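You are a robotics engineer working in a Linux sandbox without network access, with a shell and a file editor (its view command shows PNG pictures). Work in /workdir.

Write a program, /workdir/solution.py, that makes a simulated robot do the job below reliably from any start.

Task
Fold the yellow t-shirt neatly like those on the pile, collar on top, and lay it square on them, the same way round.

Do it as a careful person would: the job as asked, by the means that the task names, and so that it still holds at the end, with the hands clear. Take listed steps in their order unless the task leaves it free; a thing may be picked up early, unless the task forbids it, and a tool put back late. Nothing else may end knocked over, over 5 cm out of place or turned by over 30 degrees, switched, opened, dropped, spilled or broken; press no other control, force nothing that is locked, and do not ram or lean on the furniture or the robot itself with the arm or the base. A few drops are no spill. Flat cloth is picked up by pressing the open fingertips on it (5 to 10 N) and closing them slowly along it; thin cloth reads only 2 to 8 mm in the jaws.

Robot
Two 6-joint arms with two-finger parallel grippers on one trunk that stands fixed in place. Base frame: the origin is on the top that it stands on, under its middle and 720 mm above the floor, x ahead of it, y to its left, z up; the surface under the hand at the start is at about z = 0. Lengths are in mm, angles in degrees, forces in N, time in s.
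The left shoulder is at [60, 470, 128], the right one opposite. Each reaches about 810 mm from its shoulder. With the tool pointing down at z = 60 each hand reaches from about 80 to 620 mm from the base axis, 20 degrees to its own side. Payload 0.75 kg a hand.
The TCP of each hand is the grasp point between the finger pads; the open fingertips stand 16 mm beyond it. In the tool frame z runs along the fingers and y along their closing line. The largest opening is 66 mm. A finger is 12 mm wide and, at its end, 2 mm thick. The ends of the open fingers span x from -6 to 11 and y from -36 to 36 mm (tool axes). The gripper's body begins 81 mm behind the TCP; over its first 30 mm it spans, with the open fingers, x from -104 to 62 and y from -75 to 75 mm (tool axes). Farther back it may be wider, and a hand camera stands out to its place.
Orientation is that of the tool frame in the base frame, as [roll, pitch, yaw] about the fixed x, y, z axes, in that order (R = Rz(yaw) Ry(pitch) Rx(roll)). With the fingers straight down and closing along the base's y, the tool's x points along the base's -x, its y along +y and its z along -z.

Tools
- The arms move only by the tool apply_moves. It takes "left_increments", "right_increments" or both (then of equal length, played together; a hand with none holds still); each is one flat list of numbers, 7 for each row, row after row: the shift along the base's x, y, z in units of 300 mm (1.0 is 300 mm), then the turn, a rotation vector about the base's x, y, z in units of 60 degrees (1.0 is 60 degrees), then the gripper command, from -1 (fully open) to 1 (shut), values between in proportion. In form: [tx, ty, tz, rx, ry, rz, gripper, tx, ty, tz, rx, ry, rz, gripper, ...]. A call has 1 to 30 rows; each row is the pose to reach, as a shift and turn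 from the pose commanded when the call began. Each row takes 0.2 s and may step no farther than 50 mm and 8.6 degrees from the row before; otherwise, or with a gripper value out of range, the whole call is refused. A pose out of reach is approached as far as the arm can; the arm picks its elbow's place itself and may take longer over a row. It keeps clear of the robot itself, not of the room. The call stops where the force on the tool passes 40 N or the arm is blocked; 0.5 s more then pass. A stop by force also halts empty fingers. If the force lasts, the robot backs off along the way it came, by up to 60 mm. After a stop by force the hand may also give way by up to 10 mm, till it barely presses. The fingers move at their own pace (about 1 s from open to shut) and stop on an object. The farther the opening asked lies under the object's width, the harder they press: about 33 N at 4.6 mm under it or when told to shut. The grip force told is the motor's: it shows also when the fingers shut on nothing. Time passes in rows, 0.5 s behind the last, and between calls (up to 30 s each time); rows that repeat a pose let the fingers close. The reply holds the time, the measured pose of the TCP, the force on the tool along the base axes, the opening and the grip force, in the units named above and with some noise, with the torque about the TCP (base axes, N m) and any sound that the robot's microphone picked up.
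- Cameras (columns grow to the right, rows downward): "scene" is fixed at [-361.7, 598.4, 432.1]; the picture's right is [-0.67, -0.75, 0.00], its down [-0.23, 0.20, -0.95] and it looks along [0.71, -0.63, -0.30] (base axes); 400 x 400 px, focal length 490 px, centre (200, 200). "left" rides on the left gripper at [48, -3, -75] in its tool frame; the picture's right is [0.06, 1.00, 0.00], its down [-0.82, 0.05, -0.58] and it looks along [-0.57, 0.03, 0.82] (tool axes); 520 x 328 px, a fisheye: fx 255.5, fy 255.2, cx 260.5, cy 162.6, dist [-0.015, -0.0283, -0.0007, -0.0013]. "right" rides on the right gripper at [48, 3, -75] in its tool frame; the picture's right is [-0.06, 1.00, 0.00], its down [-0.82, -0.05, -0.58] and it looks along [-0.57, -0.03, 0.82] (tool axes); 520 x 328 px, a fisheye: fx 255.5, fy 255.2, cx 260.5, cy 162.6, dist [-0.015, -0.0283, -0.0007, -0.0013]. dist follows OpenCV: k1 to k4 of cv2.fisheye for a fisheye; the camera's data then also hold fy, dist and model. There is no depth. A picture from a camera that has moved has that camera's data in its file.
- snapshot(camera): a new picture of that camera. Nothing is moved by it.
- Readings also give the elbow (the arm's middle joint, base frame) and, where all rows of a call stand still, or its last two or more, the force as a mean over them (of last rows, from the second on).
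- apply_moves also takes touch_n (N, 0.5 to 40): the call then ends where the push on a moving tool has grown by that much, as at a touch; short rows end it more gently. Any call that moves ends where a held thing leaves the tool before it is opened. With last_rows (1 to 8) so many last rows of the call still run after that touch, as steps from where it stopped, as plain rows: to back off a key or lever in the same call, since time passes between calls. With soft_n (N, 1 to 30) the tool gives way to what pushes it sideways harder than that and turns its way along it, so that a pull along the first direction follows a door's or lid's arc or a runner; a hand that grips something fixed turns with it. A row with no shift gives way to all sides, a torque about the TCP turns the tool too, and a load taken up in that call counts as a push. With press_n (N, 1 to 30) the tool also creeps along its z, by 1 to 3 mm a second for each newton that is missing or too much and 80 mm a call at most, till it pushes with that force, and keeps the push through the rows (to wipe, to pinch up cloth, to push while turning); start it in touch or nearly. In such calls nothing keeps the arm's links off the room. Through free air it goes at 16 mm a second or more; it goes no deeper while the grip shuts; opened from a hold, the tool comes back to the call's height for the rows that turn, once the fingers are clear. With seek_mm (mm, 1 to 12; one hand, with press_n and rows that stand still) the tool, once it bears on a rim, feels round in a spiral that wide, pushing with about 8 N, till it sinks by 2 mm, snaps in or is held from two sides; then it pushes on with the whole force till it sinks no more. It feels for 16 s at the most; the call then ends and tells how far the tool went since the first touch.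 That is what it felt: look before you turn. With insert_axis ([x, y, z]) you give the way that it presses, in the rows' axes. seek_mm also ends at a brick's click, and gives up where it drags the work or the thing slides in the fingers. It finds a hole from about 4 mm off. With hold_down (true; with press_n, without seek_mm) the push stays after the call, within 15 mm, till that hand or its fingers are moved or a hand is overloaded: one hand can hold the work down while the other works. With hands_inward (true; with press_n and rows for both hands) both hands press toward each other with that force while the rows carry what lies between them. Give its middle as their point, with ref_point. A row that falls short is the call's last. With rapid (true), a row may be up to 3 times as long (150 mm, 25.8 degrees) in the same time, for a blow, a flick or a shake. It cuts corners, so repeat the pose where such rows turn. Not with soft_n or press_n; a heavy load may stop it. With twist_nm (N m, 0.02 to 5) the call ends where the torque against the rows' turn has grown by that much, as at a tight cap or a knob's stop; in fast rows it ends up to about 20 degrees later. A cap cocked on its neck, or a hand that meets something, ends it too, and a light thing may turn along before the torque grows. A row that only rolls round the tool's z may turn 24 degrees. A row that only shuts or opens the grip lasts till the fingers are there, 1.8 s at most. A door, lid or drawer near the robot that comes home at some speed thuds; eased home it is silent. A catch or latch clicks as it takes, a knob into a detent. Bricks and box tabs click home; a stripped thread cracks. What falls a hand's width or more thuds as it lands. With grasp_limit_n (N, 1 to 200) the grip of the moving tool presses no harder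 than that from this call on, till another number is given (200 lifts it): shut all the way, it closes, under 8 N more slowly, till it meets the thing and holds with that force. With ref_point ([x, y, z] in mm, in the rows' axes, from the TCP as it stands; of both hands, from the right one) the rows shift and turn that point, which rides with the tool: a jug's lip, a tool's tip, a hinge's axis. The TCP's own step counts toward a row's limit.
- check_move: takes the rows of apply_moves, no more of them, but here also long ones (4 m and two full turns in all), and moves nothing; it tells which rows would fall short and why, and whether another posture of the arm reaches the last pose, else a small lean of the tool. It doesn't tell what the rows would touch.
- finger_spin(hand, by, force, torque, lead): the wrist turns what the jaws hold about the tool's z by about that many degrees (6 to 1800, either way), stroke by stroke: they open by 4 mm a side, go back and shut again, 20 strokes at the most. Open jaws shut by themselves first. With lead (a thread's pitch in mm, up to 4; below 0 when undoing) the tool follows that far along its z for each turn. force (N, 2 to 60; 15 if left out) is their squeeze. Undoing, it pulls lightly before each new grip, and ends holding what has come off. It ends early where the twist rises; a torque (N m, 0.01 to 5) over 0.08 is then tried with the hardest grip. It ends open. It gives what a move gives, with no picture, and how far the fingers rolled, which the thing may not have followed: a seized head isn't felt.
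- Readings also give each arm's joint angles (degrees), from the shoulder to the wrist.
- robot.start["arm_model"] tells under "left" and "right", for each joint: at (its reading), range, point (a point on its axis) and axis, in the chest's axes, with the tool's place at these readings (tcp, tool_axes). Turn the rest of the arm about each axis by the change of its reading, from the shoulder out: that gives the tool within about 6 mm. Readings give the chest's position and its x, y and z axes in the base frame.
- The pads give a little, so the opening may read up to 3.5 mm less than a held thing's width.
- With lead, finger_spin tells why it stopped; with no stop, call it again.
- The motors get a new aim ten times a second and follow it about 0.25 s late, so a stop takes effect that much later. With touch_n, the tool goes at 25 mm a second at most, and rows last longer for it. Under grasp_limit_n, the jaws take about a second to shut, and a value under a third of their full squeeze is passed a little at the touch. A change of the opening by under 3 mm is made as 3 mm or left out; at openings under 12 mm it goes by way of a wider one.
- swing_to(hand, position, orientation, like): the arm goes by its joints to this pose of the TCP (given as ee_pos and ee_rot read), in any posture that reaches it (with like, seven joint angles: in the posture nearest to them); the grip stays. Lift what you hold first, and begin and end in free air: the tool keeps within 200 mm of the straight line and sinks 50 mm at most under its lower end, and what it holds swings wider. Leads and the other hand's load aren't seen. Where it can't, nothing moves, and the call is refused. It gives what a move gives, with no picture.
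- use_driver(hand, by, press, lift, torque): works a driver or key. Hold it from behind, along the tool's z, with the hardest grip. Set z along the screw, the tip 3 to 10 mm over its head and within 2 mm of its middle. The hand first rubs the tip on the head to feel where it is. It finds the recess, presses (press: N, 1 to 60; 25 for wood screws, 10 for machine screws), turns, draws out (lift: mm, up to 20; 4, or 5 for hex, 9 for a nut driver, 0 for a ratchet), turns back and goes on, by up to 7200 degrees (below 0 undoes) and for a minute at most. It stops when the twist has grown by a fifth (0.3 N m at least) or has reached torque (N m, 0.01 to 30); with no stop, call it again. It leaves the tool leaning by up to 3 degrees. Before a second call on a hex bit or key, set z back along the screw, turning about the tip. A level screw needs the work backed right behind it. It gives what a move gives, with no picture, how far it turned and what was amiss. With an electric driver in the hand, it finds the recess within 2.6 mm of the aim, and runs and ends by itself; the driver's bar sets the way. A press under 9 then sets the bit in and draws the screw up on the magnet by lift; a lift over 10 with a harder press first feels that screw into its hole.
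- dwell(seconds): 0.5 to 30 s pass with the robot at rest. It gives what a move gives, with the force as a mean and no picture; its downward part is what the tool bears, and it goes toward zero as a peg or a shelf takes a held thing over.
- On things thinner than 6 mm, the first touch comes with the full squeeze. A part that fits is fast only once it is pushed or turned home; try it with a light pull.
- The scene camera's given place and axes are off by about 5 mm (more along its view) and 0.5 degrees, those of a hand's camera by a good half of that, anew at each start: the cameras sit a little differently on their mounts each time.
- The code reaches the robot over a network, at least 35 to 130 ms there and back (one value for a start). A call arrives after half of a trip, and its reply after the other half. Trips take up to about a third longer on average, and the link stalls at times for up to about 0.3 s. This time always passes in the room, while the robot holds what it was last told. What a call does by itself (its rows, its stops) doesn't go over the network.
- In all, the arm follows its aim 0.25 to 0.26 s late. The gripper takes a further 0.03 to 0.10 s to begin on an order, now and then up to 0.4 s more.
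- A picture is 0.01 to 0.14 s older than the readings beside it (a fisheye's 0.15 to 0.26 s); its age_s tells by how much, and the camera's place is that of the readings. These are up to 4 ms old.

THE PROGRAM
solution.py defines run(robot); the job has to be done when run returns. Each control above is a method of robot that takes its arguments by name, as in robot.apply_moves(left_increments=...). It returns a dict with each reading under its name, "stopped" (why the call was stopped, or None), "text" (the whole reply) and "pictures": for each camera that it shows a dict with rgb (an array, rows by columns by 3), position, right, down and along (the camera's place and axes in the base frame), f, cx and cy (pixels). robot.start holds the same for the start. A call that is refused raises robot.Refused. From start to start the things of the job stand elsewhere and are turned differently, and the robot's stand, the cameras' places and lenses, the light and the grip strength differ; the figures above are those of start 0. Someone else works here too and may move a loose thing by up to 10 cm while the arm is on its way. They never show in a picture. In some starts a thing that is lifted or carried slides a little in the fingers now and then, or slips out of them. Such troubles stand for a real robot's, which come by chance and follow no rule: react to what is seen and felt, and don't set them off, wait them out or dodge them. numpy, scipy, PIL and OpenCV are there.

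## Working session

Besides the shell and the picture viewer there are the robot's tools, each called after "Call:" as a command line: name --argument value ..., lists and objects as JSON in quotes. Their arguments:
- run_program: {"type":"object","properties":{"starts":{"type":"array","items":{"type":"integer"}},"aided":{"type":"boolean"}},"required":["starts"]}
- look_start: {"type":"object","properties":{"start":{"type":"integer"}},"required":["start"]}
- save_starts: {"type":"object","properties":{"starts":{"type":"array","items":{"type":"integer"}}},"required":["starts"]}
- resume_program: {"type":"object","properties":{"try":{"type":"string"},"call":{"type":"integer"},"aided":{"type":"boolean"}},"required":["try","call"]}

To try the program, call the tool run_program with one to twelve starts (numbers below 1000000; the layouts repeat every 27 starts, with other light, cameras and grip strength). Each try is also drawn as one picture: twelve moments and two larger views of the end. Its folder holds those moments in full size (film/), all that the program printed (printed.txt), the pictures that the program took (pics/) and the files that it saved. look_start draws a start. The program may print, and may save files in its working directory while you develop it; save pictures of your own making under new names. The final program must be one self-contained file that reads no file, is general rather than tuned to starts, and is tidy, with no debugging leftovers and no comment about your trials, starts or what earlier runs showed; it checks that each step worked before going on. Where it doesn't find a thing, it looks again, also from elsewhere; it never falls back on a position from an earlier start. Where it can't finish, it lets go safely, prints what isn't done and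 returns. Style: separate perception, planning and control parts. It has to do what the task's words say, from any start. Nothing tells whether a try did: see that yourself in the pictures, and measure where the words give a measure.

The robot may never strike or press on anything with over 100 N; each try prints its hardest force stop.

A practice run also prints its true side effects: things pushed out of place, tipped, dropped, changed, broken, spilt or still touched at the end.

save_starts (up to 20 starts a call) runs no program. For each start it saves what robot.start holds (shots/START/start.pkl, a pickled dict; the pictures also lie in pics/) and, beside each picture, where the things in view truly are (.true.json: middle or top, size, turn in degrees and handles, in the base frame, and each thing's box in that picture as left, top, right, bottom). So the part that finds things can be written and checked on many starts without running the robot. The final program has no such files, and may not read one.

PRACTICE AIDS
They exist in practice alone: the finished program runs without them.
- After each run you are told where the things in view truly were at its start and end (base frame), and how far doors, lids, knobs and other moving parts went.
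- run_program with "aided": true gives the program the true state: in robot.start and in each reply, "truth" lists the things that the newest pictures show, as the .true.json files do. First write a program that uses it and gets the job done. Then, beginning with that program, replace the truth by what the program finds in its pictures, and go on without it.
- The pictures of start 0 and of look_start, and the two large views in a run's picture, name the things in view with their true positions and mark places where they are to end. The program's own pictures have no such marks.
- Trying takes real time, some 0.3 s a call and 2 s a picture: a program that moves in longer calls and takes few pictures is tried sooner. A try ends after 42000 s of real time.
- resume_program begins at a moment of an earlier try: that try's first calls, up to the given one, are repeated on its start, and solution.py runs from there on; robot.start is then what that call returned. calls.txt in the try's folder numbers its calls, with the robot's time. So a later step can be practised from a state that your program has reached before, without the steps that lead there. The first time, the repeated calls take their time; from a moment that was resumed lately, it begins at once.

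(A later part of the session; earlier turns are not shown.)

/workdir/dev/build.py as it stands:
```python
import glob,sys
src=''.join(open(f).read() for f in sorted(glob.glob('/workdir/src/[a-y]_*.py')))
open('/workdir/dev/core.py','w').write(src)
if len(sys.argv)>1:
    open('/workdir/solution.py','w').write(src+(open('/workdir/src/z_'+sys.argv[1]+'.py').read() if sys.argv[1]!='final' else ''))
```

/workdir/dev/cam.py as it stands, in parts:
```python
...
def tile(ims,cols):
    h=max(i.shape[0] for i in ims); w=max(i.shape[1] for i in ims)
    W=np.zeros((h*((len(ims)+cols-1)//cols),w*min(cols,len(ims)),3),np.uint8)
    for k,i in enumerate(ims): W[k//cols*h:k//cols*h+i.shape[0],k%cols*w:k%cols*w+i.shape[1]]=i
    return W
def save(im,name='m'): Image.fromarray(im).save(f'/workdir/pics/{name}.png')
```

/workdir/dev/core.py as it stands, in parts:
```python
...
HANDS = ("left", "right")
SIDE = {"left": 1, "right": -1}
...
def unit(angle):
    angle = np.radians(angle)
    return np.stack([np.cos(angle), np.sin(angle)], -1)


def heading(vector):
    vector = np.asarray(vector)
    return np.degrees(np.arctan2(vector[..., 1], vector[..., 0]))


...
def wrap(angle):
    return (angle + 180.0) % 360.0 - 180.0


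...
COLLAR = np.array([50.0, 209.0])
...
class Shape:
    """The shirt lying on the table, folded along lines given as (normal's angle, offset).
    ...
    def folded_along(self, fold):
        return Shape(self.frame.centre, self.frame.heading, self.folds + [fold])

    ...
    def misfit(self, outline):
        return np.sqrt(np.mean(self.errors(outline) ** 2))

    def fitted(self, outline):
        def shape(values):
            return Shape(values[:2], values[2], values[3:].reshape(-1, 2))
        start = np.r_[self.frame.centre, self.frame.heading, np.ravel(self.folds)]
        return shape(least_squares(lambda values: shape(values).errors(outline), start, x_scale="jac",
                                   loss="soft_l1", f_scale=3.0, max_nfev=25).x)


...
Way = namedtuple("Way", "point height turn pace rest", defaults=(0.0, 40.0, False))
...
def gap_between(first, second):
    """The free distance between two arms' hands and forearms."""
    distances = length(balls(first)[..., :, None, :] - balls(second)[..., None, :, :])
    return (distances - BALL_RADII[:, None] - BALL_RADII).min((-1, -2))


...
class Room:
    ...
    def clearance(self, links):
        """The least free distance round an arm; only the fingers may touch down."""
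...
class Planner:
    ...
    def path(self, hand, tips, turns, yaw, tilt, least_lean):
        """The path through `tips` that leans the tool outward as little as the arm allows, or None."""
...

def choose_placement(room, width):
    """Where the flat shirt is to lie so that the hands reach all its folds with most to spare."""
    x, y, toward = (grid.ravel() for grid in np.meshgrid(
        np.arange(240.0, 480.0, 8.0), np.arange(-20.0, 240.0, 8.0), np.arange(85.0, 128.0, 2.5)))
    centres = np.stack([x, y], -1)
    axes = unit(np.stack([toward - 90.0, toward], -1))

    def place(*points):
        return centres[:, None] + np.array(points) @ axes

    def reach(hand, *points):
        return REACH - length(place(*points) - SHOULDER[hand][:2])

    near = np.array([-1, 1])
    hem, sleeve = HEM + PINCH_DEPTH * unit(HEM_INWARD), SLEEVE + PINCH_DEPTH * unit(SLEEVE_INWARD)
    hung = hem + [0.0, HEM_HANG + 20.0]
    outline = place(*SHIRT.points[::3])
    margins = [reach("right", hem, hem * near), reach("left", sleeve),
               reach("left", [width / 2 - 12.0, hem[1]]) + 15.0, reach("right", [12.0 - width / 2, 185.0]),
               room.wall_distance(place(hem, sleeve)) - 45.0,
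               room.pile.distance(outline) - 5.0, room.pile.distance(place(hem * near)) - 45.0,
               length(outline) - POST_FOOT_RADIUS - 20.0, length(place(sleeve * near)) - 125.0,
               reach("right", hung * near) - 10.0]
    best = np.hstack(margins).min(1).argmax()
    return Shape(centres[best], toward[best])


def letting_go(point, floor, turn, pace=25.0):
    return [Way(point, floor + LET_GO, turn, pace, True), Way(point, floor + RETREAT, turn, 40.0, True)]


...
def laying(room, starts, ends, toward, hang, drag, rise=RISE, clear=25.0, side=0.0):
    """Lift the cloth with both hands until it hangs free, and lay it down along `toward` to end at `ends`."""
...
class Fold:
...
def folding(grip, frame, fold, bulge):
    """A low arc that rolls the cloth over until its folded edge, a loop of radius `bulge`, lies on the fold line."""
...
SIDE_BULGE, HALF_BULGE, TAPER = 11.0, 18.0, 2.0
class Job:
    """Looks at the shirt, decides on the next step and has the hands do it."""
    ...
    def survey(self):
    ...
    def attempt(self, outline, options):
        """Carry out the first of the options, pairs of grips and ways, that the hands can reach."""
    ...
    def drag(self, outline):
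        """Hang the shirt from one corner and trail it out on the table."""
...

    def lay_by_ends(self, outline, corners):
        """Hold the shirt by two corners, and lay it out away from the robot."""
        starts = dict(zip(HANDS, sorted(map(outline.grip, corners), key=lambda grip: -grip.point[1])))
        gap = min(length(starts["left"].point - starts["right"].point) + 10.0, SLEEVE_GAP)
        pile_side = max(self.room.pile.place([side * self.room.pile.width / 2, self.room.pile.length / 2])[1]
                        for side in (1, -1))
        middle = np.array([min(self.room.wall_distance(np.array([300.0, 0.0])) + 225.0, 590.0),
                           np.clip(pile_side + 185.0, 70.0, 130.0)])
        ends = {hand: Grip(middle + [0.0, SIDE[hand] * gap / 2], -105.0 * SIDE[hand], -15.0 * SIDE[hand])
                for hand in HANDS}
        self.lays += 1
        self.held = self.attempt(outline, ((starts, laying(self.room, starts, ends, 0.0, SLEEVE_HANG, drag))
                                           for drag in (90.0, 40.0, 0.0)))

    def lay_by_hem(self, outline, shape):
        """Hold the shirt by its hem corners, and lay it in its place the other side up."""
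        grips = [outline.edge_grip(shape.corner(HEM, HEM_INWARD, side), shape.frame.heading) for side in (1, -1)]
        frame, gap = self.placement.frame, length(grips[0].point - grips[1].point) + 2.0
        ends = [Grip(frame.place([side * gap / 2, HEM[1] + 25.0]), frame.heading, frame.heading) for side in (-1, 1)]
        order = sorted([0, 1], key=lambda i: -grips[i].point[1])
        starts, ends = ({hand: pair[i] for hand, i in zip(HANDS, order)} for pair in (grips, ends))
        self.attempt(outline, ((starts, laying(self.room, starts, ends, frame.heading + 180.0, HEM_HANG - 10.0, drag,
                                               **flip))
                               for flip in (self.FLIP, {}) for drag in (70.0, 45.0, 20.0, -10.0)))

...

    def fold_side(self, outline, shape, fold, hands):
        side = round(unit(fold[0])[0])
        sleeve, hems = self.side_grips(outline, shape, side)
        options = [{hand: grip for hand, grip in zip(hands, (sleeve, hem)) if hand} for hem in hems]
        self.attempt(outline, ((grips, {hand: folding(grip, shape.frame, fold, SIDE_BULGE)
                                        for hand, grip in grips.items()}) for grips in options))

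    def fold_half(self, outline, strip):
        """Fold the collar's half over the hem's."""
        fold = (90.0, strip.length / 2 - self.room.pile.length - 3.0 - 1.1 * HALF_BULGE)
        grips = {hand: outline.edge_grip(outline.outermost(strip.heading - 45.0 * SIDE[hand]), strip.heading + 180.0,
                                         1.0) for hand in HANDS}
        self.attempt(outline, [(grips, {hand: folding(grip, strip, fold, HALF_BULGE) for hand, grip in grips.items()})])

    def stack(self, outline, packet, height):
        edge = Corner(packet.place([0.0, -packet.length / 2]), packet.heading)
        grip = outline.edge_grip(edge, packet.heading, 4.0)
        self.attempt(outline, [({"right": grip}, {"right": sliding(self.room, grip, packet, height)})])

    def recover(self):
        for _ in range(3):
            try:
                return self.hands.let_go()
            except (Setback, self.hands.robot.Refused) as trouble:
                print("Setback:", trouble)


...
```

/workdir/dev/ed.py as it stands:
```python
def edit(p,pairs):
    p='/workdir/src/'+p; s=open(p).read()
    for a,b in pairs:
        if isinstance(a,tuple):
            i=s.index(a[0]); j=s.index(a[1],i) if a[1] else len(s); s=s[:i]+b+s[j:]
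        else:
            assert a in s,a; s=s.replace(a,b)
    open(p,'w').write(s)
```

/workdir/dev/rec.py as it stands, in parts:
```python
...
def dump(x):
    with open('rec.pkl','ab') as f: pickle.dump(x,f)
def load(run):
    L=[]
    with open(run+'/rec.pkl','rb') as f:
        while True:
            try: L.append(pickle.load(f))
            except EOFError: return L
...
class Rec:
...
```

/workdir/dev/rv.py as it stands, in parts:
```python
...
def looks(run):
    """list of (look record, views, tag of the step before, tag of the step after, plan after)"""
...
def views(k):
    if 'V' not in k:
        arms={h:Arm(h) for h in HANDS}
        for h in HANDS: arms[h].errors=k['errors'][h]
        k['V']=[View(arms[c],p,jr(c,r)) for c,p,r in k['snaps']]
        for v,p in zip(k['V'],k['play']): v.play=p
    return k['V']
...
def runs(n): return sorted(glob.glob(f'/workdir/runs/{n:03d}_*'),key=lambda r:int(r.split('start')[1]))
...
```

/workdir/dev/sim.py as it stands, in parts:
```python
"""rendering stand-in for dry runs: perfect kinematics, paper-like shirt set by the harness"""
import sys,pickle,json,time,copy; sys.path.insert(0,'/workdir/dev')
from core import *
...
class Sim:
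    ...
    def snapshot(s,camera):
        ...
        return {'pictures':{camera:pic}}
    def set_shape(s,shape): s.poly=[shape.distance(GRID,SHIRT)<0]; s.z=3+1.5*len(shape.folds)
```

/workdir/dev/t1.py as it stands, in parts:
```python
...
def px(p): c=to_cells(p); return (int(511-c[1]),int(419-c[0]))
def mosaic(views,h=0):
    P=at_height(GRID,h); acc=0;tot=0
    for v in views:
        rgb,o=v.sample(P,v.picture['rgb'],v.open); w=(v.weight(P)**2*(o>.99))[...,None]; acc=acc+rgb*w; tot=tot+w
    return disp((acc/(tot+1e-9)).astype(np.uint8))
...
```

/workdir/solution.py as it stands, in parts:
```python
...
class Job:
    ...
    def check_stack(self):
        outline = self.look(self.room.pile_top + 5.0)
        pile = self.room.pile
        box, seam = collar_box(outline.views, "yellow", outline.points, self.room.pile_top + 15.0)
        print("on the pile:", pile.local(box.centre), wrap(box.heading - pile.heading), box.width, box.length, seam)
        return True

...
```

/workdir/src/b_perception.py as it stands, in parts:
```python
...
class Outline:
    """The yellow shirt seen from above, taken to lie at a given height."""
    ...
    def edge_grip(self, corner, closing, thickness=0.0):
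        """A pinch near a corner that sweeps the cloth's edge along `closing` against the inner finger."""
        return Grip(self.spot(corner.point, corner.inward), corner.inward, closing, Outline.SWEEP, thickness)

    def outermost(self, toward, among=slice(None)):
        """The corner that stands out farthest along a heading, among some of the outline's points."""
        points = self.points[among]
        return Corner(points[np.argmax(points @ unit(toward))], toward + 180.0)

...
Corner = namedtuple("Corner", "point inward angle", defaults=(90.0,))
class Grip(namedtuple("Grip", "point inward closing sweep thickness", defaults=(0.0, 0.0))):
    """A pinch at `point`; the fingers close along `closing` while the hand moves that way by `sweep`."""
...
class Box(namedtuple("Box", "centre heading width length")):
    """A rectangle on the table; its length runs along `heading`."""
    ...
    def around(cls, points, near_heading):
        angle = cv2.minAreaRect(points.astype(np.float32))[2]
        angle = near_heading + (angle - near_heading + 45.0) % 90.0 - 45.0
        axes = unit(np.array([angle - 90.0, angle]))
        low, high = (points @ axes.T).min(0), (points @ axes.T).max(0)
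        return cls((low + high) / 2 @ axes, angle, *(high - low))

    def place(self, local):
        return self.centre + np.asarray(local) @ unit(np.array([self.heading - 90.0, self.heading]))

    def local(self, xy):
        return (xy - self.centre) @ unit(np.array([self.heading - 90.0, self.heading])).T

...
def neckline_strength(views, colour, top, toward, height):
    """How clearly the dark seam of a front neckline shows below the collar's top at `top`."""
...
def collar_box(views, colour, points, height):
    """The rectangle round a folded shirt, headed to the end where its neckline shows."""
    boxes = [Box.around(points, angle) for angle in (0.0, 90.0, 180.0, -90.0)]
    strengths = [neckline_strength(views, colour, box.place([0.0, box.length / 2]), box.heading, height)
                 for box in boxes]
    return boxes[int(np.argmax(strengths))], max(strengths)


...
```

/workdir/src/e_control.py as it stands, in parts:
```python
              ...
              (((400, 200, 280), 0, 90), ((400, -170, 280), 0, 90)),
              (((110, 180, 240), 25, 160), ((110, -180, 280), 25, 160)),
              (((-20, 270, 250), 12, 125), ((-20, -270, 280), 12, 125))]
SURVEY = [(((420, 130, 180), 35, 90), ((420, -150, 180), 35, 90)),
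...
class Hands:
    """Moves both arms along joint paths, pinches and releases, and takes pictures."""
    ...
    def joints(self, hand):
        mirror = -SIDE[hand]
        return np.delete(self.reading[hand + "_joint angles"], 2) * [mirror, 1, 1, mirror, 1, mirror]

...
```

```bash
cd /workdir/dev && cat > /tmp/e2.py <<'EOF'
from ed import edit
edit('e_control.py',[
('''              (((110, 180, 240), 25, 160), ((110, -180, 280), 25, 160)),
              (((-20, 270, 250), 12, 125), ((-20, -270, 280), 12, 125))]''','''              (((80, 150, 220), 25, 160), ((80, -150, 230), 25, 160)),
              (((-60, 250, 220), 0, 125), ((-60, -250, 230), 0, 125))]''')])
EOF
PYTHONPATH=. python3 /tmp/e2.py
cat > ../src/z_a.py <<'EOF'

import sys,os; sys.path.insert(0,'/workdir/dev')
import rec,time,traceback
print=rec.log
def pick(stage,options):
    k=0
    while True:
        try: os.close(os.open(f'/workdir/locks/{stage}_{k}',os.O_CREAT|os.O_EXCL)); break
        except FileExistsError: k+=1
    print('VARIANT',stage,options[k%len(options)]); return options[k%len(options)]
STRAIGHT=[(0.0,0.55),(0.0,1.0),(0.25,1),(0.5,1),(0.75,1),(1,1)]
class Dev(Job):
    def look(self,height):
        o=Job.look(self,height)
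        rec.dump(dict(kind='look',n=self.hands.robot.n,height=height,nviews=len(o.views),play=[v.play for v in o.views],errors={h:a.errors for h,a in self.hands.arms.items()},points=o.points,truth=self.hands.robot.Y,pile=tuple(self.room.pile),top=self.room.pile_top,walls=self.room.walls))
        return o
    def lay_by_hem(self,outline,shape):
        Outline.SWEEP=pick('sweep',[20.,20.,0.])
        self.FLIP=pick('flip',[{},dict(rise=STRAIGHT,clear=45.),dict(side=70.,clear=45.),dict(rise=STRAIGHT,clear=45.,side=70.)])
        Job.lay_by_hem(self,outline,shape)
    def half_hem(self,outline,strip):
        grip=outline.edge_grip(Corner(strip.place([0,-strip.length/2]),strip.heading),strip.heading,1.)
        fold=(-90.,self.room.pile.length+3-strip.length/2)
        self.attempt(outline,[({'right':grip},{'right':folding(grip,strip,fold,HALF_BULGE)})])
    def stack_over(self,outline,packet):
        pile=self.room.pile
        starts={h:outline.edge_grip(outline.outermost(packet.heading-45.*SIDE[h]),packet.heading+180.,3.) for h in HANDS}
        ends={h:Grip(pile.place(packet.local(g.held)*[-1,1]+[0,8]),pile.heading,pile.heading) for h,g in starts.items()}
        hang=packet.length/2+np.mean([packet.local(g.held)[1] for g in starts.values()])+10
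        self.attempt(outline,[(starts,laying(self.room,starts,ends,pile.heading,hang,d)) for d in (15.,-10.,-40.)])
def traced(name):
    f=getattr(Dev,name)
    def g(self,*a,**k):
        print('STEP',name,'call',self.hands.robot.n,'real',round(time.time()-self.hands.robot.t0)); self.hands.robot.tag=name; return f(self,*a,**k)
    setattr(Dev,name,g)
for name in('drag','lay_by_hem','lay_by_ends','fold_side','fold_half','stack','half_hem','stack_over'): traced(name)
_carry=Hands.carry
def carry(self,plan,outline):
    z=next(iter(plan.paths.values())).tips[:,2]; r=list(plan.rests)
    if self.robot.tag=='lay_by_hem': r.insert(2,r[1]+int(np.argmax(z[r[1]:]<270)))
    if self.robot.tag in('fold_side','fold_half','half_hem','stack'): r.insert(1,int(.55*r[1]))
    plan=plan._replace(rests=r)
    rec.dump(dict(kind='plan',n=self.robot.n,tag=self.robot.tag,paths={h:tuple(p) for h,p in plan.paths.items()},rests=plan.rests,grips={h:tuple(c) for h,c in plan.grips.items()})); return _carry(self,plan,outline)
Hands.carry=carry
_shift=Outline.shift_in
def shift_in(self,*a):
    s=_shift(self,*a); print('  shift',s); return s
Outline.shift_in=shift_in
def script(job,R,hook=lambda *a:None):
    def tries(height,f,n=3):
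        for _ in range(n):
            o=job.look(height)
            try: return o,f(o)
            except Unreachable as e: print('UNREACHABLE',e); return o,None
            except (Setback,R.Refused) as e: print('SETBACK',e); job.recover()
        return o,None
    job.survey(); print('pile',job.room.pile,job.room.pile_top,'placement',job.placement.frame)
    for n in range(5):
        if tries(3.,job.spread)[1]: break
        if time.time()-R.t0>2900: job.look(3.); return
    S={'shape':job.placement}
    def fit(o):
        f=S['shape'].fitted(o); print(' misfit',round(S['shape'].misfit(o),1),'->',round(f.misfit(o),1),f.frame.centre,round(f.frame.heading,1),np.array(f.folds).ravel()); return f
    W=job.room.pile.width+6; far=(-TAPER,W/2-5)
    Fold.HEIGHT,Fold.COMB=pick('release',[(12.,0.),(22.,0.),(16.,35.),(22.,0.),(12.,0.),(24.,35.),(16.,35.)])
    def first(o):
        S['shape']=fit(o); print(' seam',neckline_strength(o.views,"yellow",S['shape'].frame.place([0.0,COLLAR[1]]),S['shape'].frame.heading,3.0))
        job.fold_side(o,S['shape'],far,order[0]); hook(S['shape'].folded_along(far))
    order=pick('far',[[('left',None),(None,'left')],[('left','right')],[(None,'left'),('left',None)],[('left',None),(None,'left')],[('left','right'),(None,'left')]])
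    tries(3.,first)
    if order[1:]: hook(S['shape']); tries(6.,lambda o:job.fold_side(o,S['shape'],far,order[1])); hook(S['shape'].folded_along(far))
    S['shape']=S['shape'].folded_along(far)
    def second(o):
        f=fit(o); near=(180.+TAPER,float(np.clip(W-10-f.folds[0][1],70,100)))
        job.fold_side(o,f,near,('left','right')); S['shape']=f.folded_along(near); hook(S['shape'])
    tries(6.,second)
    half=pick('half',[('v1',25.),('v1',60.),('v6',0),('v1',25.)])
    def third(o):
        f=fit(o); S['box']=b=Box.around(o.points,f.frame.heading); print(' strip',b)
        (job.fold_half if half[0]=='v1' else job.half_hem)(o,b); hook(f.folded_along((90.,-25.) if half[0]=='v1' else(-90.,10.))); return True
    if not tries(10.,third)[1]: return
    def fourth(o):
        b=Box.around(o.points,S['box'].heading+180*(half[0]=='v1')); print(' packet',b,R.Y and R.Y.get('size'))
        job.stack(o,b,half[1]) if half[0]=='v1' else job.stack_over(o,b)
    tries(16.,fourth)
    R.snapshot(camera='scene'); o=job.look(job.room.pile_top+14.); p=job.room.pile
    b,seam=collar_box(o.views,'yellow',o.points,job.room.pile_top+20.)
    print('on the pile:',p.local(b.centre),wrap(b.heading-p.heading),b.width,b.length,seam,R.Y)
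def run(robot):
    R=rec.Rec(robot)
    try: script(Dev(R),R)
    except Exception: print(traceback.format_exc())
EOF
cat > dry.py <<'EOF'
from sim import *
from t1 import mosaic,px
import traceback,rec,os,builtins
rec.log=builtins.print; rec.dump=lambda x:None
os.makedirs('/workdir/locks',exist_ok=True)
exec(open('/workdir/src/z_a.py').read(),core.__dict__)
core.print=lambda *a:None if a[0] in('STEP','  shift') else builtins.print(*a)
def dry(i,noise=(8,8,2),pics=None):
    R=Sim(i); rng=np.random.default_rng(i); R.n=0; R.t0=time.time(); R.Y=None; R.tag=''
    job=core.Dev(R); carry=job.hands.carry; T=[time.time()]
    def c(plan,outline):
        cpu=time.time()-T[0]; t0,a0=R.t,R.awake; carry(plan,outline); n=R.tag; d=''
        for h,p in plan.paths.items():
            q=job.hands.arms[h].joints(*p); ln=np.degrees(np.arccos(np.clip(-p.tools[:,2,2],-1,1))); sk=wrap(2*(heading(p.tools[0][:,1])-plan.grips[h].closing))/2
            d+=f' {h[0]} {plan.grips[h].point.round()} skew {sk:.0f} lean {ln[0]:.0f}/{ln.max():.0f}/{ln[plan.rests[-2]]:.0f} top {p.tips[:,2].max():.0f}'
        print(i,n,f'cpu {cpu:.1f} sim {R.t-t0:.1f} awake {R.awake-a0:.1f}',d)
        if pics is not None:
            im=mosaic(outline.views,3)
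            for h,p in plan.paths.items():
                col=(255,0,0) if h=='left' else (0,0,255)
                cv2.polylines(im,[np.array([px(x[:2]) for x in p.tips])],False,col)
                for r in plan.rests[:-1]:
                    a=p.tips[r,:2]; y=p.tools[r][:2,1]; x=p.tools[r][:2,0]; cv2.line(im,px(a-23*y),px(a+23*y),(255,255,255),2); cv2.line(im,px(a),px(a+25*x),(0,0,0))
            pics.append(im[30:,60:-60])
        if n=='drag':
            a=plan.paths['left'].tips[-1,:2]; tw=heading(a-[260,-10])
            R.poly=[Box(a,tw,0,0).place(np.array([[0,14],[25,-20],[60,-200],[30,-440],[-50,-430],[-130,-330],[-70,-200],[-25,-20]])*[-1,1])]
        elif n=='lay_by_ends':
            a,b=[plan.paths[h].tips[-1,:2] for h in HANDS]
            R.set_shape(Shape((a+b)/2-[108,0]+rng.normal(size=2)*noise[:2],rng.normal()*noise[2],[(90,100)]))
        elif n=='lay_by_hem':
            p=job.placement; R.set_shape(Shape(p.frame.centre+rng.normal(size=2)*noise[:2],p.frame.heading+rng.normal()*noise[2]))
        elif n.startswith('stack'):
            b=R.pile; R.poly=[b.place(np.array([[1,1],[1,-1],[-1,-1],[-1,1]])*[b.width/2,b.length/2])]; R.z=R.top+14; R.neck=b
        T[0]=time.time()
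    job.hands.carry=c
    core.script(job,R,R.set_shape)
    print(i,'total sim',round(R.t),'awake',round(R.awake))
    return R,job
if __name__=='__main__':
    pics=[]
    for i in sys.argv[1:]: dry(int(i),pics=pics)
    save(tile(pics[:9],3),'a')
EOF
sed -i 's/s.z=3+1.5\*len(shape.folds)/s.z=[3,6,10,16][len(shape.folds)]/' sim.py
python3 build.py && time python3 dry.py 6 2>&1 | cut -c1-230
```

```text
pile Box(centre=array([ 136.9, -155.4]), heading=-1.46343994140625, width=np.float64(179.62346661847297), length=np.float64(218.20960588134264)) 38.0 placement Box(centre=array([376.,  84.]), heading=np.float64(117.5), width=0.0, 
6 drag cpu 16.9 sim 16.7 awake 13.0  l [ 92. 274.] skew 0 lean 35/65/0 top 520
6 lay_by_ends cpu 2.3 sim 16.0 awake 10.6  l [560. 347.] skew 0 lean 0/0/0 top 340 r [329.  -4.] skew 0 lean 0/20/18 top 340
VARIANT sweep 20.0
VARIANT flip {}
6 lay_by_hem cpu 2.2 sim 18.6 awake 14.2  l [301. 295.] skew 0 lean 0/40/38 top 425 r [276.   3.] skew 0 lean 0/85/0 top 425
VARIANT release (12.0, 0.0)
VARIANT far [('left', None), (None, 'left')]
 misfit 6.0 -> 0.7 [374.7  92.1] 120.2 []
 seam 0.00021049571131407215
6 fold_side cpu 0.9 sim 13.1 awake 7.8  l [523. 292.] skew 0 lean 0/0/0 top 89
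6 fold_side cpu 0.9 sim 10.1 awake 7.0  l [601.  -9.] skew 0 lean 42/42/31 top 87
 misfit 0.7 -> 0.5 [375.6  92.5] 120.1 [-1.9 85.8]
6 fold_side cpu 0.9 sim 15.2 awake 7.8  l [128.  64.] skew 0 lean 0/0/0 top 87 r [ 350. -156.] skew 0 lean 0/0/0 top 87
VARIANT half ('v1', 25.0)
 misfit 0.8 -> 0.5 [375.6  92.5] 120.0 [ -1.8  84.7 182.1  88.8]
 strip Box(centre=array([375.4,  89.1]), heading=np.float64(120.21185302734375), width=np.float64(186.5272939899583), length=np.float64(419.8221459640182))
6 fold_half cpu 1.0 sim 18.2 awake 9.8  l [351. 294.] skew 0 lean 0/40/35 top 94 r [210. 211.] skew 10 lean 42/42/30 top 94
 packet Box(centre=array([443.9, -31.2]), heading=np.float64(300.14240074157715), width=np.float64(185.19320668281728), length=np.float64(231.85179566946016)) None
6 stack cpu 1.0 sim 15.1 awake 10.4  r [387.  66.] skew 0 lean 14/14/0 top 118
on the pile: [-0.4 -0.1] 0.165283203125 182.37382189877337 221.37965266785048 0.12520266362726704 None
6 total sim 320 awake 81
real	0m31.717s
user	0m32.670s
sys	0m0.490s
```

```bash
cd /workdir/dev && (python3 dry.py 0 2 3 4 5 > /tmp/d1.txt 2>&1 &  python3 dry.py 10 14 15 17 21 22 > /tmp/d2.txt 2>&1; wait); cat /tmp/d1.txt /tmp/d2.txt | grep -v 'misfit\|seam\|^pile\|strip\|packet\|total\|release\|sweep\|on the pile' | sed 's/cpu [0-9.]* sim [0-9.]* awake [0-9.]*//; s/VARIANT //; s/\[(0.0, 0.55.*1)\]/S/' | cut -c1-150
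```

```text
0 drag   l [ 84. 219.] skew 0 lean 21/65/0 top 520
0 lay_by_ends   l [560. 348.] skew 0 lean 0/0/0 top 340 r [329.  -4.] skew 0 lean 0/20/15 top 340
flip {'side': 70.0, 'clear': 45.0}
0 lay_by_hem   l [277. 240.] skew 0 lean 0/40/38 top 445 r [284. -53.] skew -0 lean 0/90/0 top 445
far [(None, 'left'), ('left', None)]
0 fold_side   l [601. -29.] skew 10 lean 42/45/38 top 91
0 fold_side   l [528. 274.] skew 0 lean 0/0/0 top 91
0 fold_side   l [129.  61.] skew 0 lean 7/7/0 top 91 r [ 343. -169.] skew -0 lean 0/0/0 top 91
half ('v6', 0)
0 half_hem   r [ 474. -105.] skew 0 lean 0/45/37 top 98
UNREACHABLE the hands cannot reach the shirt as it lies
2 drag   l [135. 269.] skew 0 lean 21/65/0 top 520
2 lay_by_ends   l [560. 348.] skew -0 lean 0/0/0 top 340 r [329.  -4.] skew 0 lean 0/15/10 top 340
flip {}
2 lay_by_hem   l [283. 216.] skew -0 lean 0/45/40 top 425 r [279. -78.] skew 0 lean 0/80/0 top 425
far [('left', 'right'), (None, 'left')]
2 fold_side   l [504. 296.] skew -0 lean 0/0/0 top 89 r [596.  -3.] skew -50 lean 42/42/24 top 87
2 fold_side   l [593.  -2.] skew 0 lean 42/42/31 top 87
2 fold_side   l [118.  53.] skew 0 lean 21/21/1 top 88 r [ 349. -159.] skew -0 lean 0/0/0 top 87
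half ('v1', 25.0)
2 fold_half   l [331. 291.] skew 0 lean 0/35/30 top 94 r [195. 204.] skew 10 lean 42/42/30 top 94
2 stack   r [378.  65.] skew 0 lean 14/14/0 top 121
3 drag   l [159. 186.] skew 0 lean 0/65/0 top 520
3 lay_by_ends   l [560. 349.] skew 0 lean 0/0/0 top 340 r [329.  -4.] skew 0 lean 0/15/10 top 340
flip {'side': 70.0, 'clear': 45.0}
3 lay_by_hem   l [294. 193.] skew 0 lean 0/40/38 top 445 r [ 298. -100.] skew 0 lean 0/90/0 top 445
far [('left', 'right')]
3 fold_side   l [528. 273.] skew 0 lean 0/0/0 top 91 r [594. -33.] skew -40 lean 42/42/25 top 91
3 fold_side   l [123.  66.] skew 0 lean 14/14/1 top 91 r [ 333. -166.] skew 0 lean 0/0/0 top 91
half ('v6', 0)
3 half_hem   r [ 467. -105.] skew 0 lean 0/45/38 top 98
UNREACHABLE the hands cannot reach the shirt as it lies
4 drag   l [105.  80.] skew 0 lean 21/65/0 top 520
4 lay_by_ends   l [560. 347.] skew 0 lean 0/0/0 top 340 r [329.  -4.] skew 0 lean 0/15/10 top 340
flip {}
4 lay_by_hem   l [266. 203.] skew 0 lean 0/40/38 top 425 r [283. -89.] skew 0 lean 0/85/0 top 425
far [('left', None), (None, 'left')]
4 fold_side   l [537. 265.] skew 0 lean 0/0/0 top 97
4 fold_side   l [594. -12.] skew 0 lean 42/43/31 top 97
4 fold_side   l [134.  53.] skew 0 lean 0/0/0 top 97 r [ 345. -176.] skew 0 lean 0/0/0 top 97
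half ('v1', 25.0)
4 fold_half   l [365. 274.] skew 0 lean 0/40/35 top 104 r [222. 197.] skew 10 lean 42/42/30 top 104
4 stack   r [394.  45.] skew 0 lean 14/14/0 top 118
   !! t=63.8 clearance -23 margin 24
5 drag   l [ 21. 317.] skew 0 lean 7/65/0 top 520
5 lay_by_ends   l [508. 387.] skew 0 lean 0/10/10 top 340 r [323.   6.] skew 0 lean 0/10/10 top 340
flip {'side': 70.0, 'clear': 45.0}
5 lay_by_hem   l [237. 211.] skew 0 lean 0/45/42 top 445 r [234. -81.] skew 0 lean 0/90/0 top 445
far [('left', None), (None, 'left')]
5 fold_side   l [542. 242.] skew 0 lean 0/0/0 top 97
5 fold_side   l [566. -44.] skew 0 lean 42/42/31 top 97
5 fold_side   l [115.  84.] skew 0 lean 0/0/0 top 97 r [ 296. -171.] skew 0 lean 0/0/0 top 97
half ('v6', 0)
5 half_hem   r [ 436. -127.] skew 0 lean 0/40/35 top 104
UNREACHABLE the hands cannot reach the shirt as it lies
10 drag   l [198. 137.] skew 0 lean 0/65/0 top 520
10 lay_by_ends   l [560. 347.] skew 0 lean 0/0/0 top 340 r [329.  -4.] skew 0 lean 0/20/15 top 340
flip {'rise': S, 'clear': 45.0}
10 lay_by_hem   l [275. 244.] skew 0 lean 0/40/38 top 445 r [266. -50.] skew 0 lean 0/90/0 top 445
far [('left', 'right')]
10 fold_side   l [532. 276.] skew 0 lean 0/0/0 top 97 r [602. -29.] skew -40 lean 42/42/25 top 97
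10 fold_side   l [130.  65.] skew 0 lean 0/0/0 top 97 r [ 343. -165.] skew -0 lean 0/0/0 top 97
half ('v1', 60.0)
10 fold_half   l [363. 284.] skew 0 lean 0/40/35 top 104 r [218. 208.] skew 10 lean 42/42/30 top 104
10 stack   r [391.  56.] skew 0 lean 14/14/0 top 121
14 drag   l [ 35. 301.] skew 0 lean 21/65/0 top 520
14 lay_by_ends   l [451. 418.] skew -0 lean 0/10/10 top 340 r [321.  14.] skew 0 lean 0/10/10 top 340
flip {'rise': S, 'clear': 45.0, 'side': 70.0}
14 lay_by_hem   l [203. 230.] skew 0 lean 0/50/50 top 445 r [186. -63.] skew 0 lean 0/95/0 top 445
far [('left', None), (None, 'left')]
14 fold_side   l [498. 129.] skew 10 lean 21/21/1 top 97
14 fold_side   l [ 447. -149.] skew 10 lean 42/42/31 top 97
14 fold_side   l [46. 88.] skew 0 lean 14/14/1 top 97 r [ 152. -205.] skew 0 lean 0/0/0 top 97
half ('v1', 25.0)
14 fold_half   l [344. 202.] skew 0 lean 0/45/40 top 104 r [181. 187.] skew 30 lean 42/43/30 top 104
14 stack   r [280. -20.] skew 0 lean 0/0/0 top 124
15 drag   l [107. 257.] skew 0 lean 21/65/0 top 520
15 lay_by_ends   l [560. 349.] skew 0 lean 0/0/0 top 340 r [329.  -4.] skew 0 lean 0/15/10 top 340
flip {'rise': S, 'clear': 45.0}
15 lay_by_hem   l [266. 205.] skew 0 lean 0/45/40 top 445 r [270. -86.] skew 0 lean 0/85/0 top 445
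far [('left', None), (None, 'left')]
15 fold_side   l [522. 284.] skew -0 lean 0/0/0 top 99
15 fold_side   l [607. -15.] skew 10 lean 42/43/37 top 99
15 fold_side   l [133.  48.] skew 0 lean 0/0/0 top 99 r [ 361. -169.] skew -0 lean 0/0/0 top 99
half ('v1', 60.0)
15 fold_half   l [350. 283.] skew 0 lean 0/45/35 top 106 r [212. 195.] skew 0 lean 42/43/30 top 106
15 stack   r [393.  55.] skew 0 lean 14/14/0 top 121
17 drag   l [ 97. 213.] skew 0 lean 21/65/0 top 520
17 lay_by_ends   l [549. 360.] skew 0 lean 0/5/5 top 340 r [328.  -2.] skew 0 lean 0/15/10 top 340
flip {'rise': S, 'clear': 45.0, 'side': 70.0}
17 lay_by_hem   l [291. 223.] skew 0 lean 0/40/38 top 445 r [286. -71.] skew 0 lean 0/90/0 top 445
far [(None, 'left'), ('left', None)]
17 fold_side   l [589. -42.] skew 10 lean 42/43/36 top 87
17 fold_side   l [520. 264.] skew 0 lean 0/0/0 top 88
17 fold_side   l [118.  53.] skew 0 lean 28/28/4 top 87 r [ 329. -178.] skew 0 lean 0/0/0 top 87
half ('v1', 25.0)
17 fold_half   l [351. 272.] skew 0 lean 0/40/40 top 94 r [206. 194.] skew 10 lean 35/38/30 top 94
17 stack   r [376.  42.] skew 0 lean 7/7/0 top 118
21 drag   l [147. 217.] skew 0 lean 0/65/0 top 520
21 lay_by_ends   l [509. 387.] skew 0 lean 0/10/10 top 340 r [323.   6.] skew 0 lean 0/10/10 top 340
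flip {'rise': S, 'clear': 45.0}
21 lay_by_hem   l [260. 241.] skew 0 lean 0/45/42 top 445 r [242. -51.] skew 0 lean 0/95/0 top 445
far [('left', 'right'), (None, 'left')]
21 fold_side   l [558. 225.] skew 0 lean 21/21/1 top 91 r [576. -86.] skew 50 lean 35/35/21 top 91
21 fold_side   l [566. -39.] skew 0 lean 42/42/29 top 91
21 fold_side   l [127.  82.] skew 0 lean 0/0/0 top 91 r [ 299. -179.] skew -0 lean 0/0/0 top 91
half ('v1', 60.0)
21 fold_half   l [392. 263.] skew 0 lean 0/60/50 top 98 r [235. 209.] skew 20 lean 42/42/30 top 98
21 stack   r [381.  32.] skew 0 lean 7/7/0 top 118
22 drag   l [ 47. 253.] skew 0 lean 0/65/0 top 520
22 lay_by_ends   l [560. 349.] skew 0 lean 0/0/0 top 340 r [329.  -4.] skew 0 lean 0/15/10 top 340
flip {'rise': S, 'clear': 45.0, 'side': 70.0}
22 lay_by_hem   l [275. 216.] skew 0 lean 0/40/38 top 445 r [261. -76.] skew 0 lean 0/90/0 top 445
far [('left', 'right')]
22 fold_side   l [538. 280.] skew 0 lean 0/0/0 top 87 r [587. -28.] skew -30 lean 42/42/25 top 87
22 fold_side   l [123.  94.] skew 0 lean 0/0/0 top 87 r [ 321. -149.] skew 0 lean 0/0/0 top 87
half ('v1', 25.0)
22 fold_half   l [369. 300.] skew 0 lean 0/35/30 top 94 r [218. 230.] skew 30 lean 42/42/30 top 94
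22 stack   r [382.  69.] skew 0 lean 21/21/0 top 118
```

View /workdir/pics/a.png

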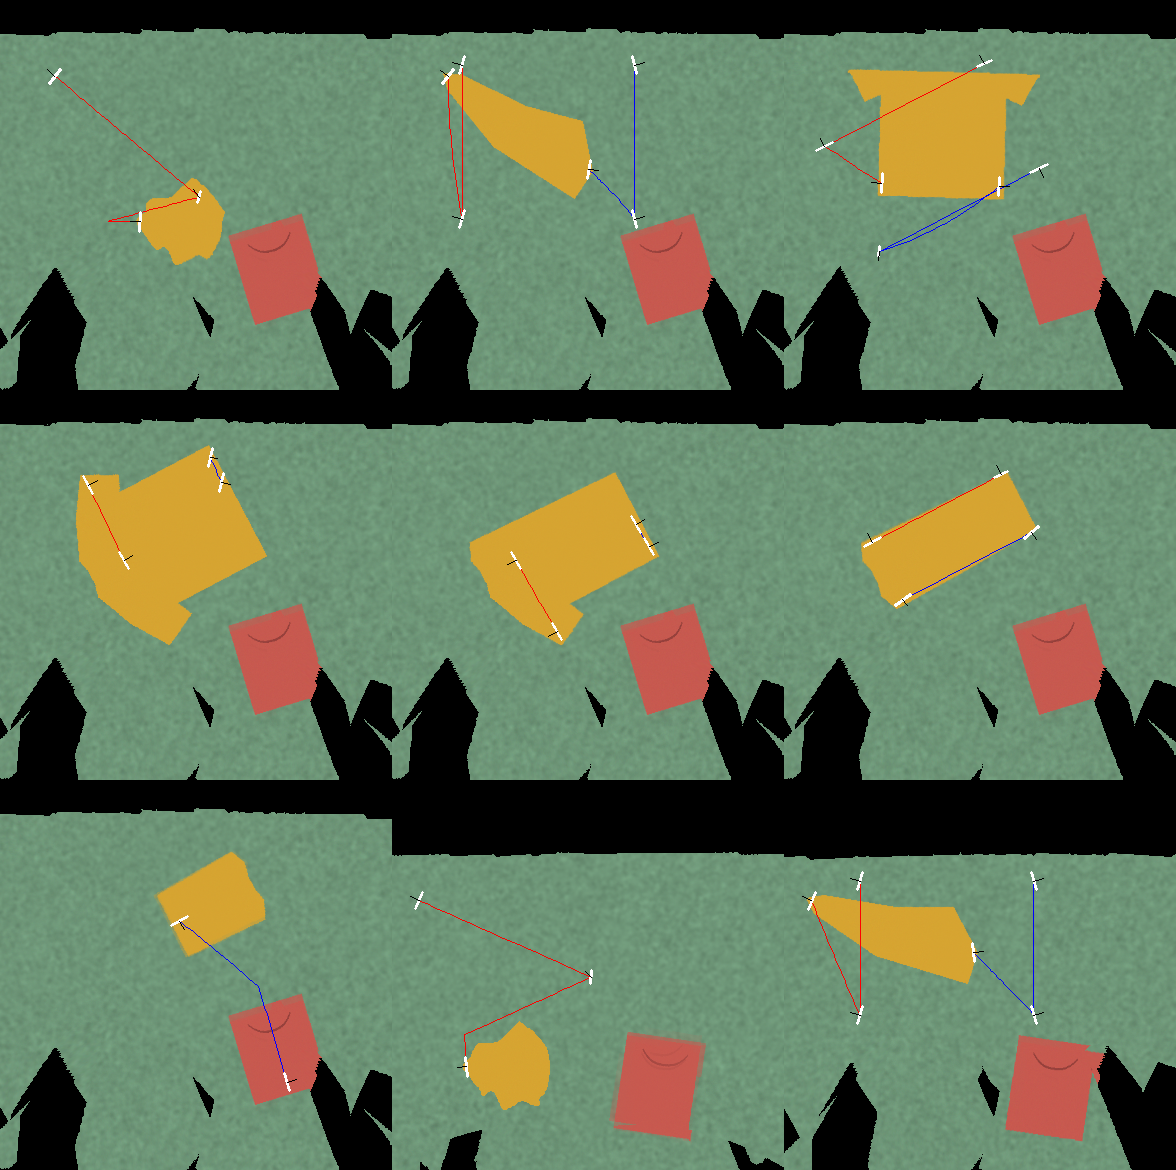

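```bash
cd /workdir/dev && python3 - <<'EOF'
from ed import edit
edit('z_a.py',[
(("        starts={h:outline.edge_grip(outline.outermost(packet","def traced"),'''        g=outline.edge_grip(Corner(packet.place([0,packet.length/2-10]),packet.heading+180),packet.heading+180.,3.)
        v=packet.local(g.held)[1]; hang=packet.length/2+v+10; top=self.room.pile_top; t=wrap(pile.heading-packet.heading-180)
        end=pile.place([0,v+8]); a=unit(pile.heading); s=end-hang*a
        ways=[Way(g.held,40.,0.,30.),Way(packet.place([0,0]),.7*hang),Way(packet.place([0,-100]),top+hang+30,.3*t),Way(s,top+hang+30,t,40.,True),Way(s+40*a,top+hang-25,t,30.),Way(end-40*a,top+55,t),*letting_go(end,top+8,t)]
        self.attempt(outline,[({'right':g},{'right':ways})])
''')])
EOF
cat > /tmp/c5.py <<'EOF'
import sys; sys.path.insert(0,'/workdir/dev')
from dry import *
R=Sim(5); R.n=0; R.t0=time.time(); R.Y=None; R.tag=''
job=core.Dev(R); job.survey(); o=job.look(3.); n=len(R.trace); job.drag(o)
for t,L,w in R.trace[n:n+40:2]:
    print(round(t,1),L['left'].tip,L['left'].elbow,round(float(R.room.clearance(L['left']))),round(float(R.room.clearance(L['right']))),round(float(gap_between(L['left'],L['right']))))
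EOF
python3 /tmp/c5.py; rm -f ../locks/*; touch ../locks/half_0 ../locks/half_1; python3 dry.py 2 | tail -5 | cut -c1-200
```

```text
   !! t=63.8 clearance -24 margin 24
60.2 [-51.5 251.8 205.2] [ 85.  519.7 428.7] 25 28 332
60.2 [-34.8 257.8 176. ] [ 86.4 532.4 426.2] 13 24 351
60.2 [-19.  266.8 147.5] [ 86.3 545.  423.3] 0 26 384
60.2 [ -4.4 278.4 119.7] [ 84.7 557.3 420.1] -12 33 434
60.2 [  8.8 292.4  92.9] [ 81.7 569.2 416.5] -24 44 513
60.2 [ 20.2 308.5  66.5] [ 77.2 578.7 413.4] -34 58 606
60.2 [ 21.7 318.1  45. ] [ 71.1 540.2 425.5] 5 58 609
60.2 [ 21.7 318.1  45. ] [ 71.1 540.2 425.5] 5 58 609
63.9 [ 22.  318.1   9.1] [ 65.8 506.9 431.6] 15 58 621
65.1 [ 22.  318.1  -1. ] [ 64.  495.5 432.8] 15 58 625
65.9 [-18.6 300.7  61.2] [ 80.5 524.2 428.3] 21 58 608
65.9 [-43.5 278.6 126.3] [ 87.  525.6 427.5] 19 58 589
65.9 [-18.2 254.6 207.2] [ 82.  533.5 426.4] 11 58 552
65.9 [  7.1 230.5 288.2] [ 69.9 514.5 430.4] 30 58 526
65.9 [ 56.7 183.5 340.5] [ 59.9 457.3 433.6] 88 58 473
65.9 [108.5 133.8 386.2] [ 68.7 410.  427.8] 135 58 444
65.9 [153.6  90.7 425.9] [ 80.3 387.8 421.9] 157 58 417
65.9 [187.   58.8 455.7] [ 82.4 397.6 424.3] 147 58 387
65.9 [220.1  27.4 485.3] [ 83.  406.5 426.3] 138 58 366
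65.9 [260.5 -10.7 521.5] [ 96.4 382.9 418.9] 162 58 337
2 half_hem cpu 1.1 sim 13.3 awake 8.6  r [473. -88.] skew 0 lean 0/40/35 top 94
 packet Box(centre=array([311.6, 173.9]), heading=np.float64(122.0670280456543), width=np.float64(182.97754062911156), length=np.float64(217.74018550930782)) None
UNREACHABLE the hands cannot reach the shirt as it lies
on the pile: [-402.5   44. ] -135.8264274597168 211.7021609142122 164.80006970295085 0.00030475893831311695 None
2 total sim 262 awake 69
```

```bash
cd /workdir/dev && python3 - <<'EOF'
from rv import *
ims=[]
for r in runs(18):
    K=looks(r)
    if not K: print(r,'none'); continue
    k=K[0]; n,d=k['walls']; print(r[-8:],[round(float(d[i])) for i in (5,50,90,95,100)], Outline(views(k),3.).points[:,1].max().round())
    ims.append(np.array(__import__('pickle').load(open(f"/workdir/shots/{r.split('start')[1]}/start.pkl",'rb'))['pictures']['scene']['rgb']))
save(tile([cv2.resize(i,(260,260)) for i in ims],6),'a')
EOF
```

```text
8_start0 [640, 722, 752, 638, 615] 232.0
8_start1 [640, 712, 750, 638, 626] 285.0
8_start2 [640, 718, 751, 638, 616] 280.0
8_start3 [640, 725, 728, 622, 599] 198.0
8_start4 [640, 720, 735, 625, 598] 90.0
8_start5 [640, 622, 734, 638, 616] 328.0
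8_start6 [640, 710, 750, 638, 633] 285.0
_start10 [640, 682, 720, 620, 592] 148.0
_start15 [640, 718, 752, 638, 617] 270.0
/workdir/runs/018_start17 none
_start21 [640, 628, 720, 638, 614] 305.0
_start22 [640, 672, 742, 638, 617] 262.0
```

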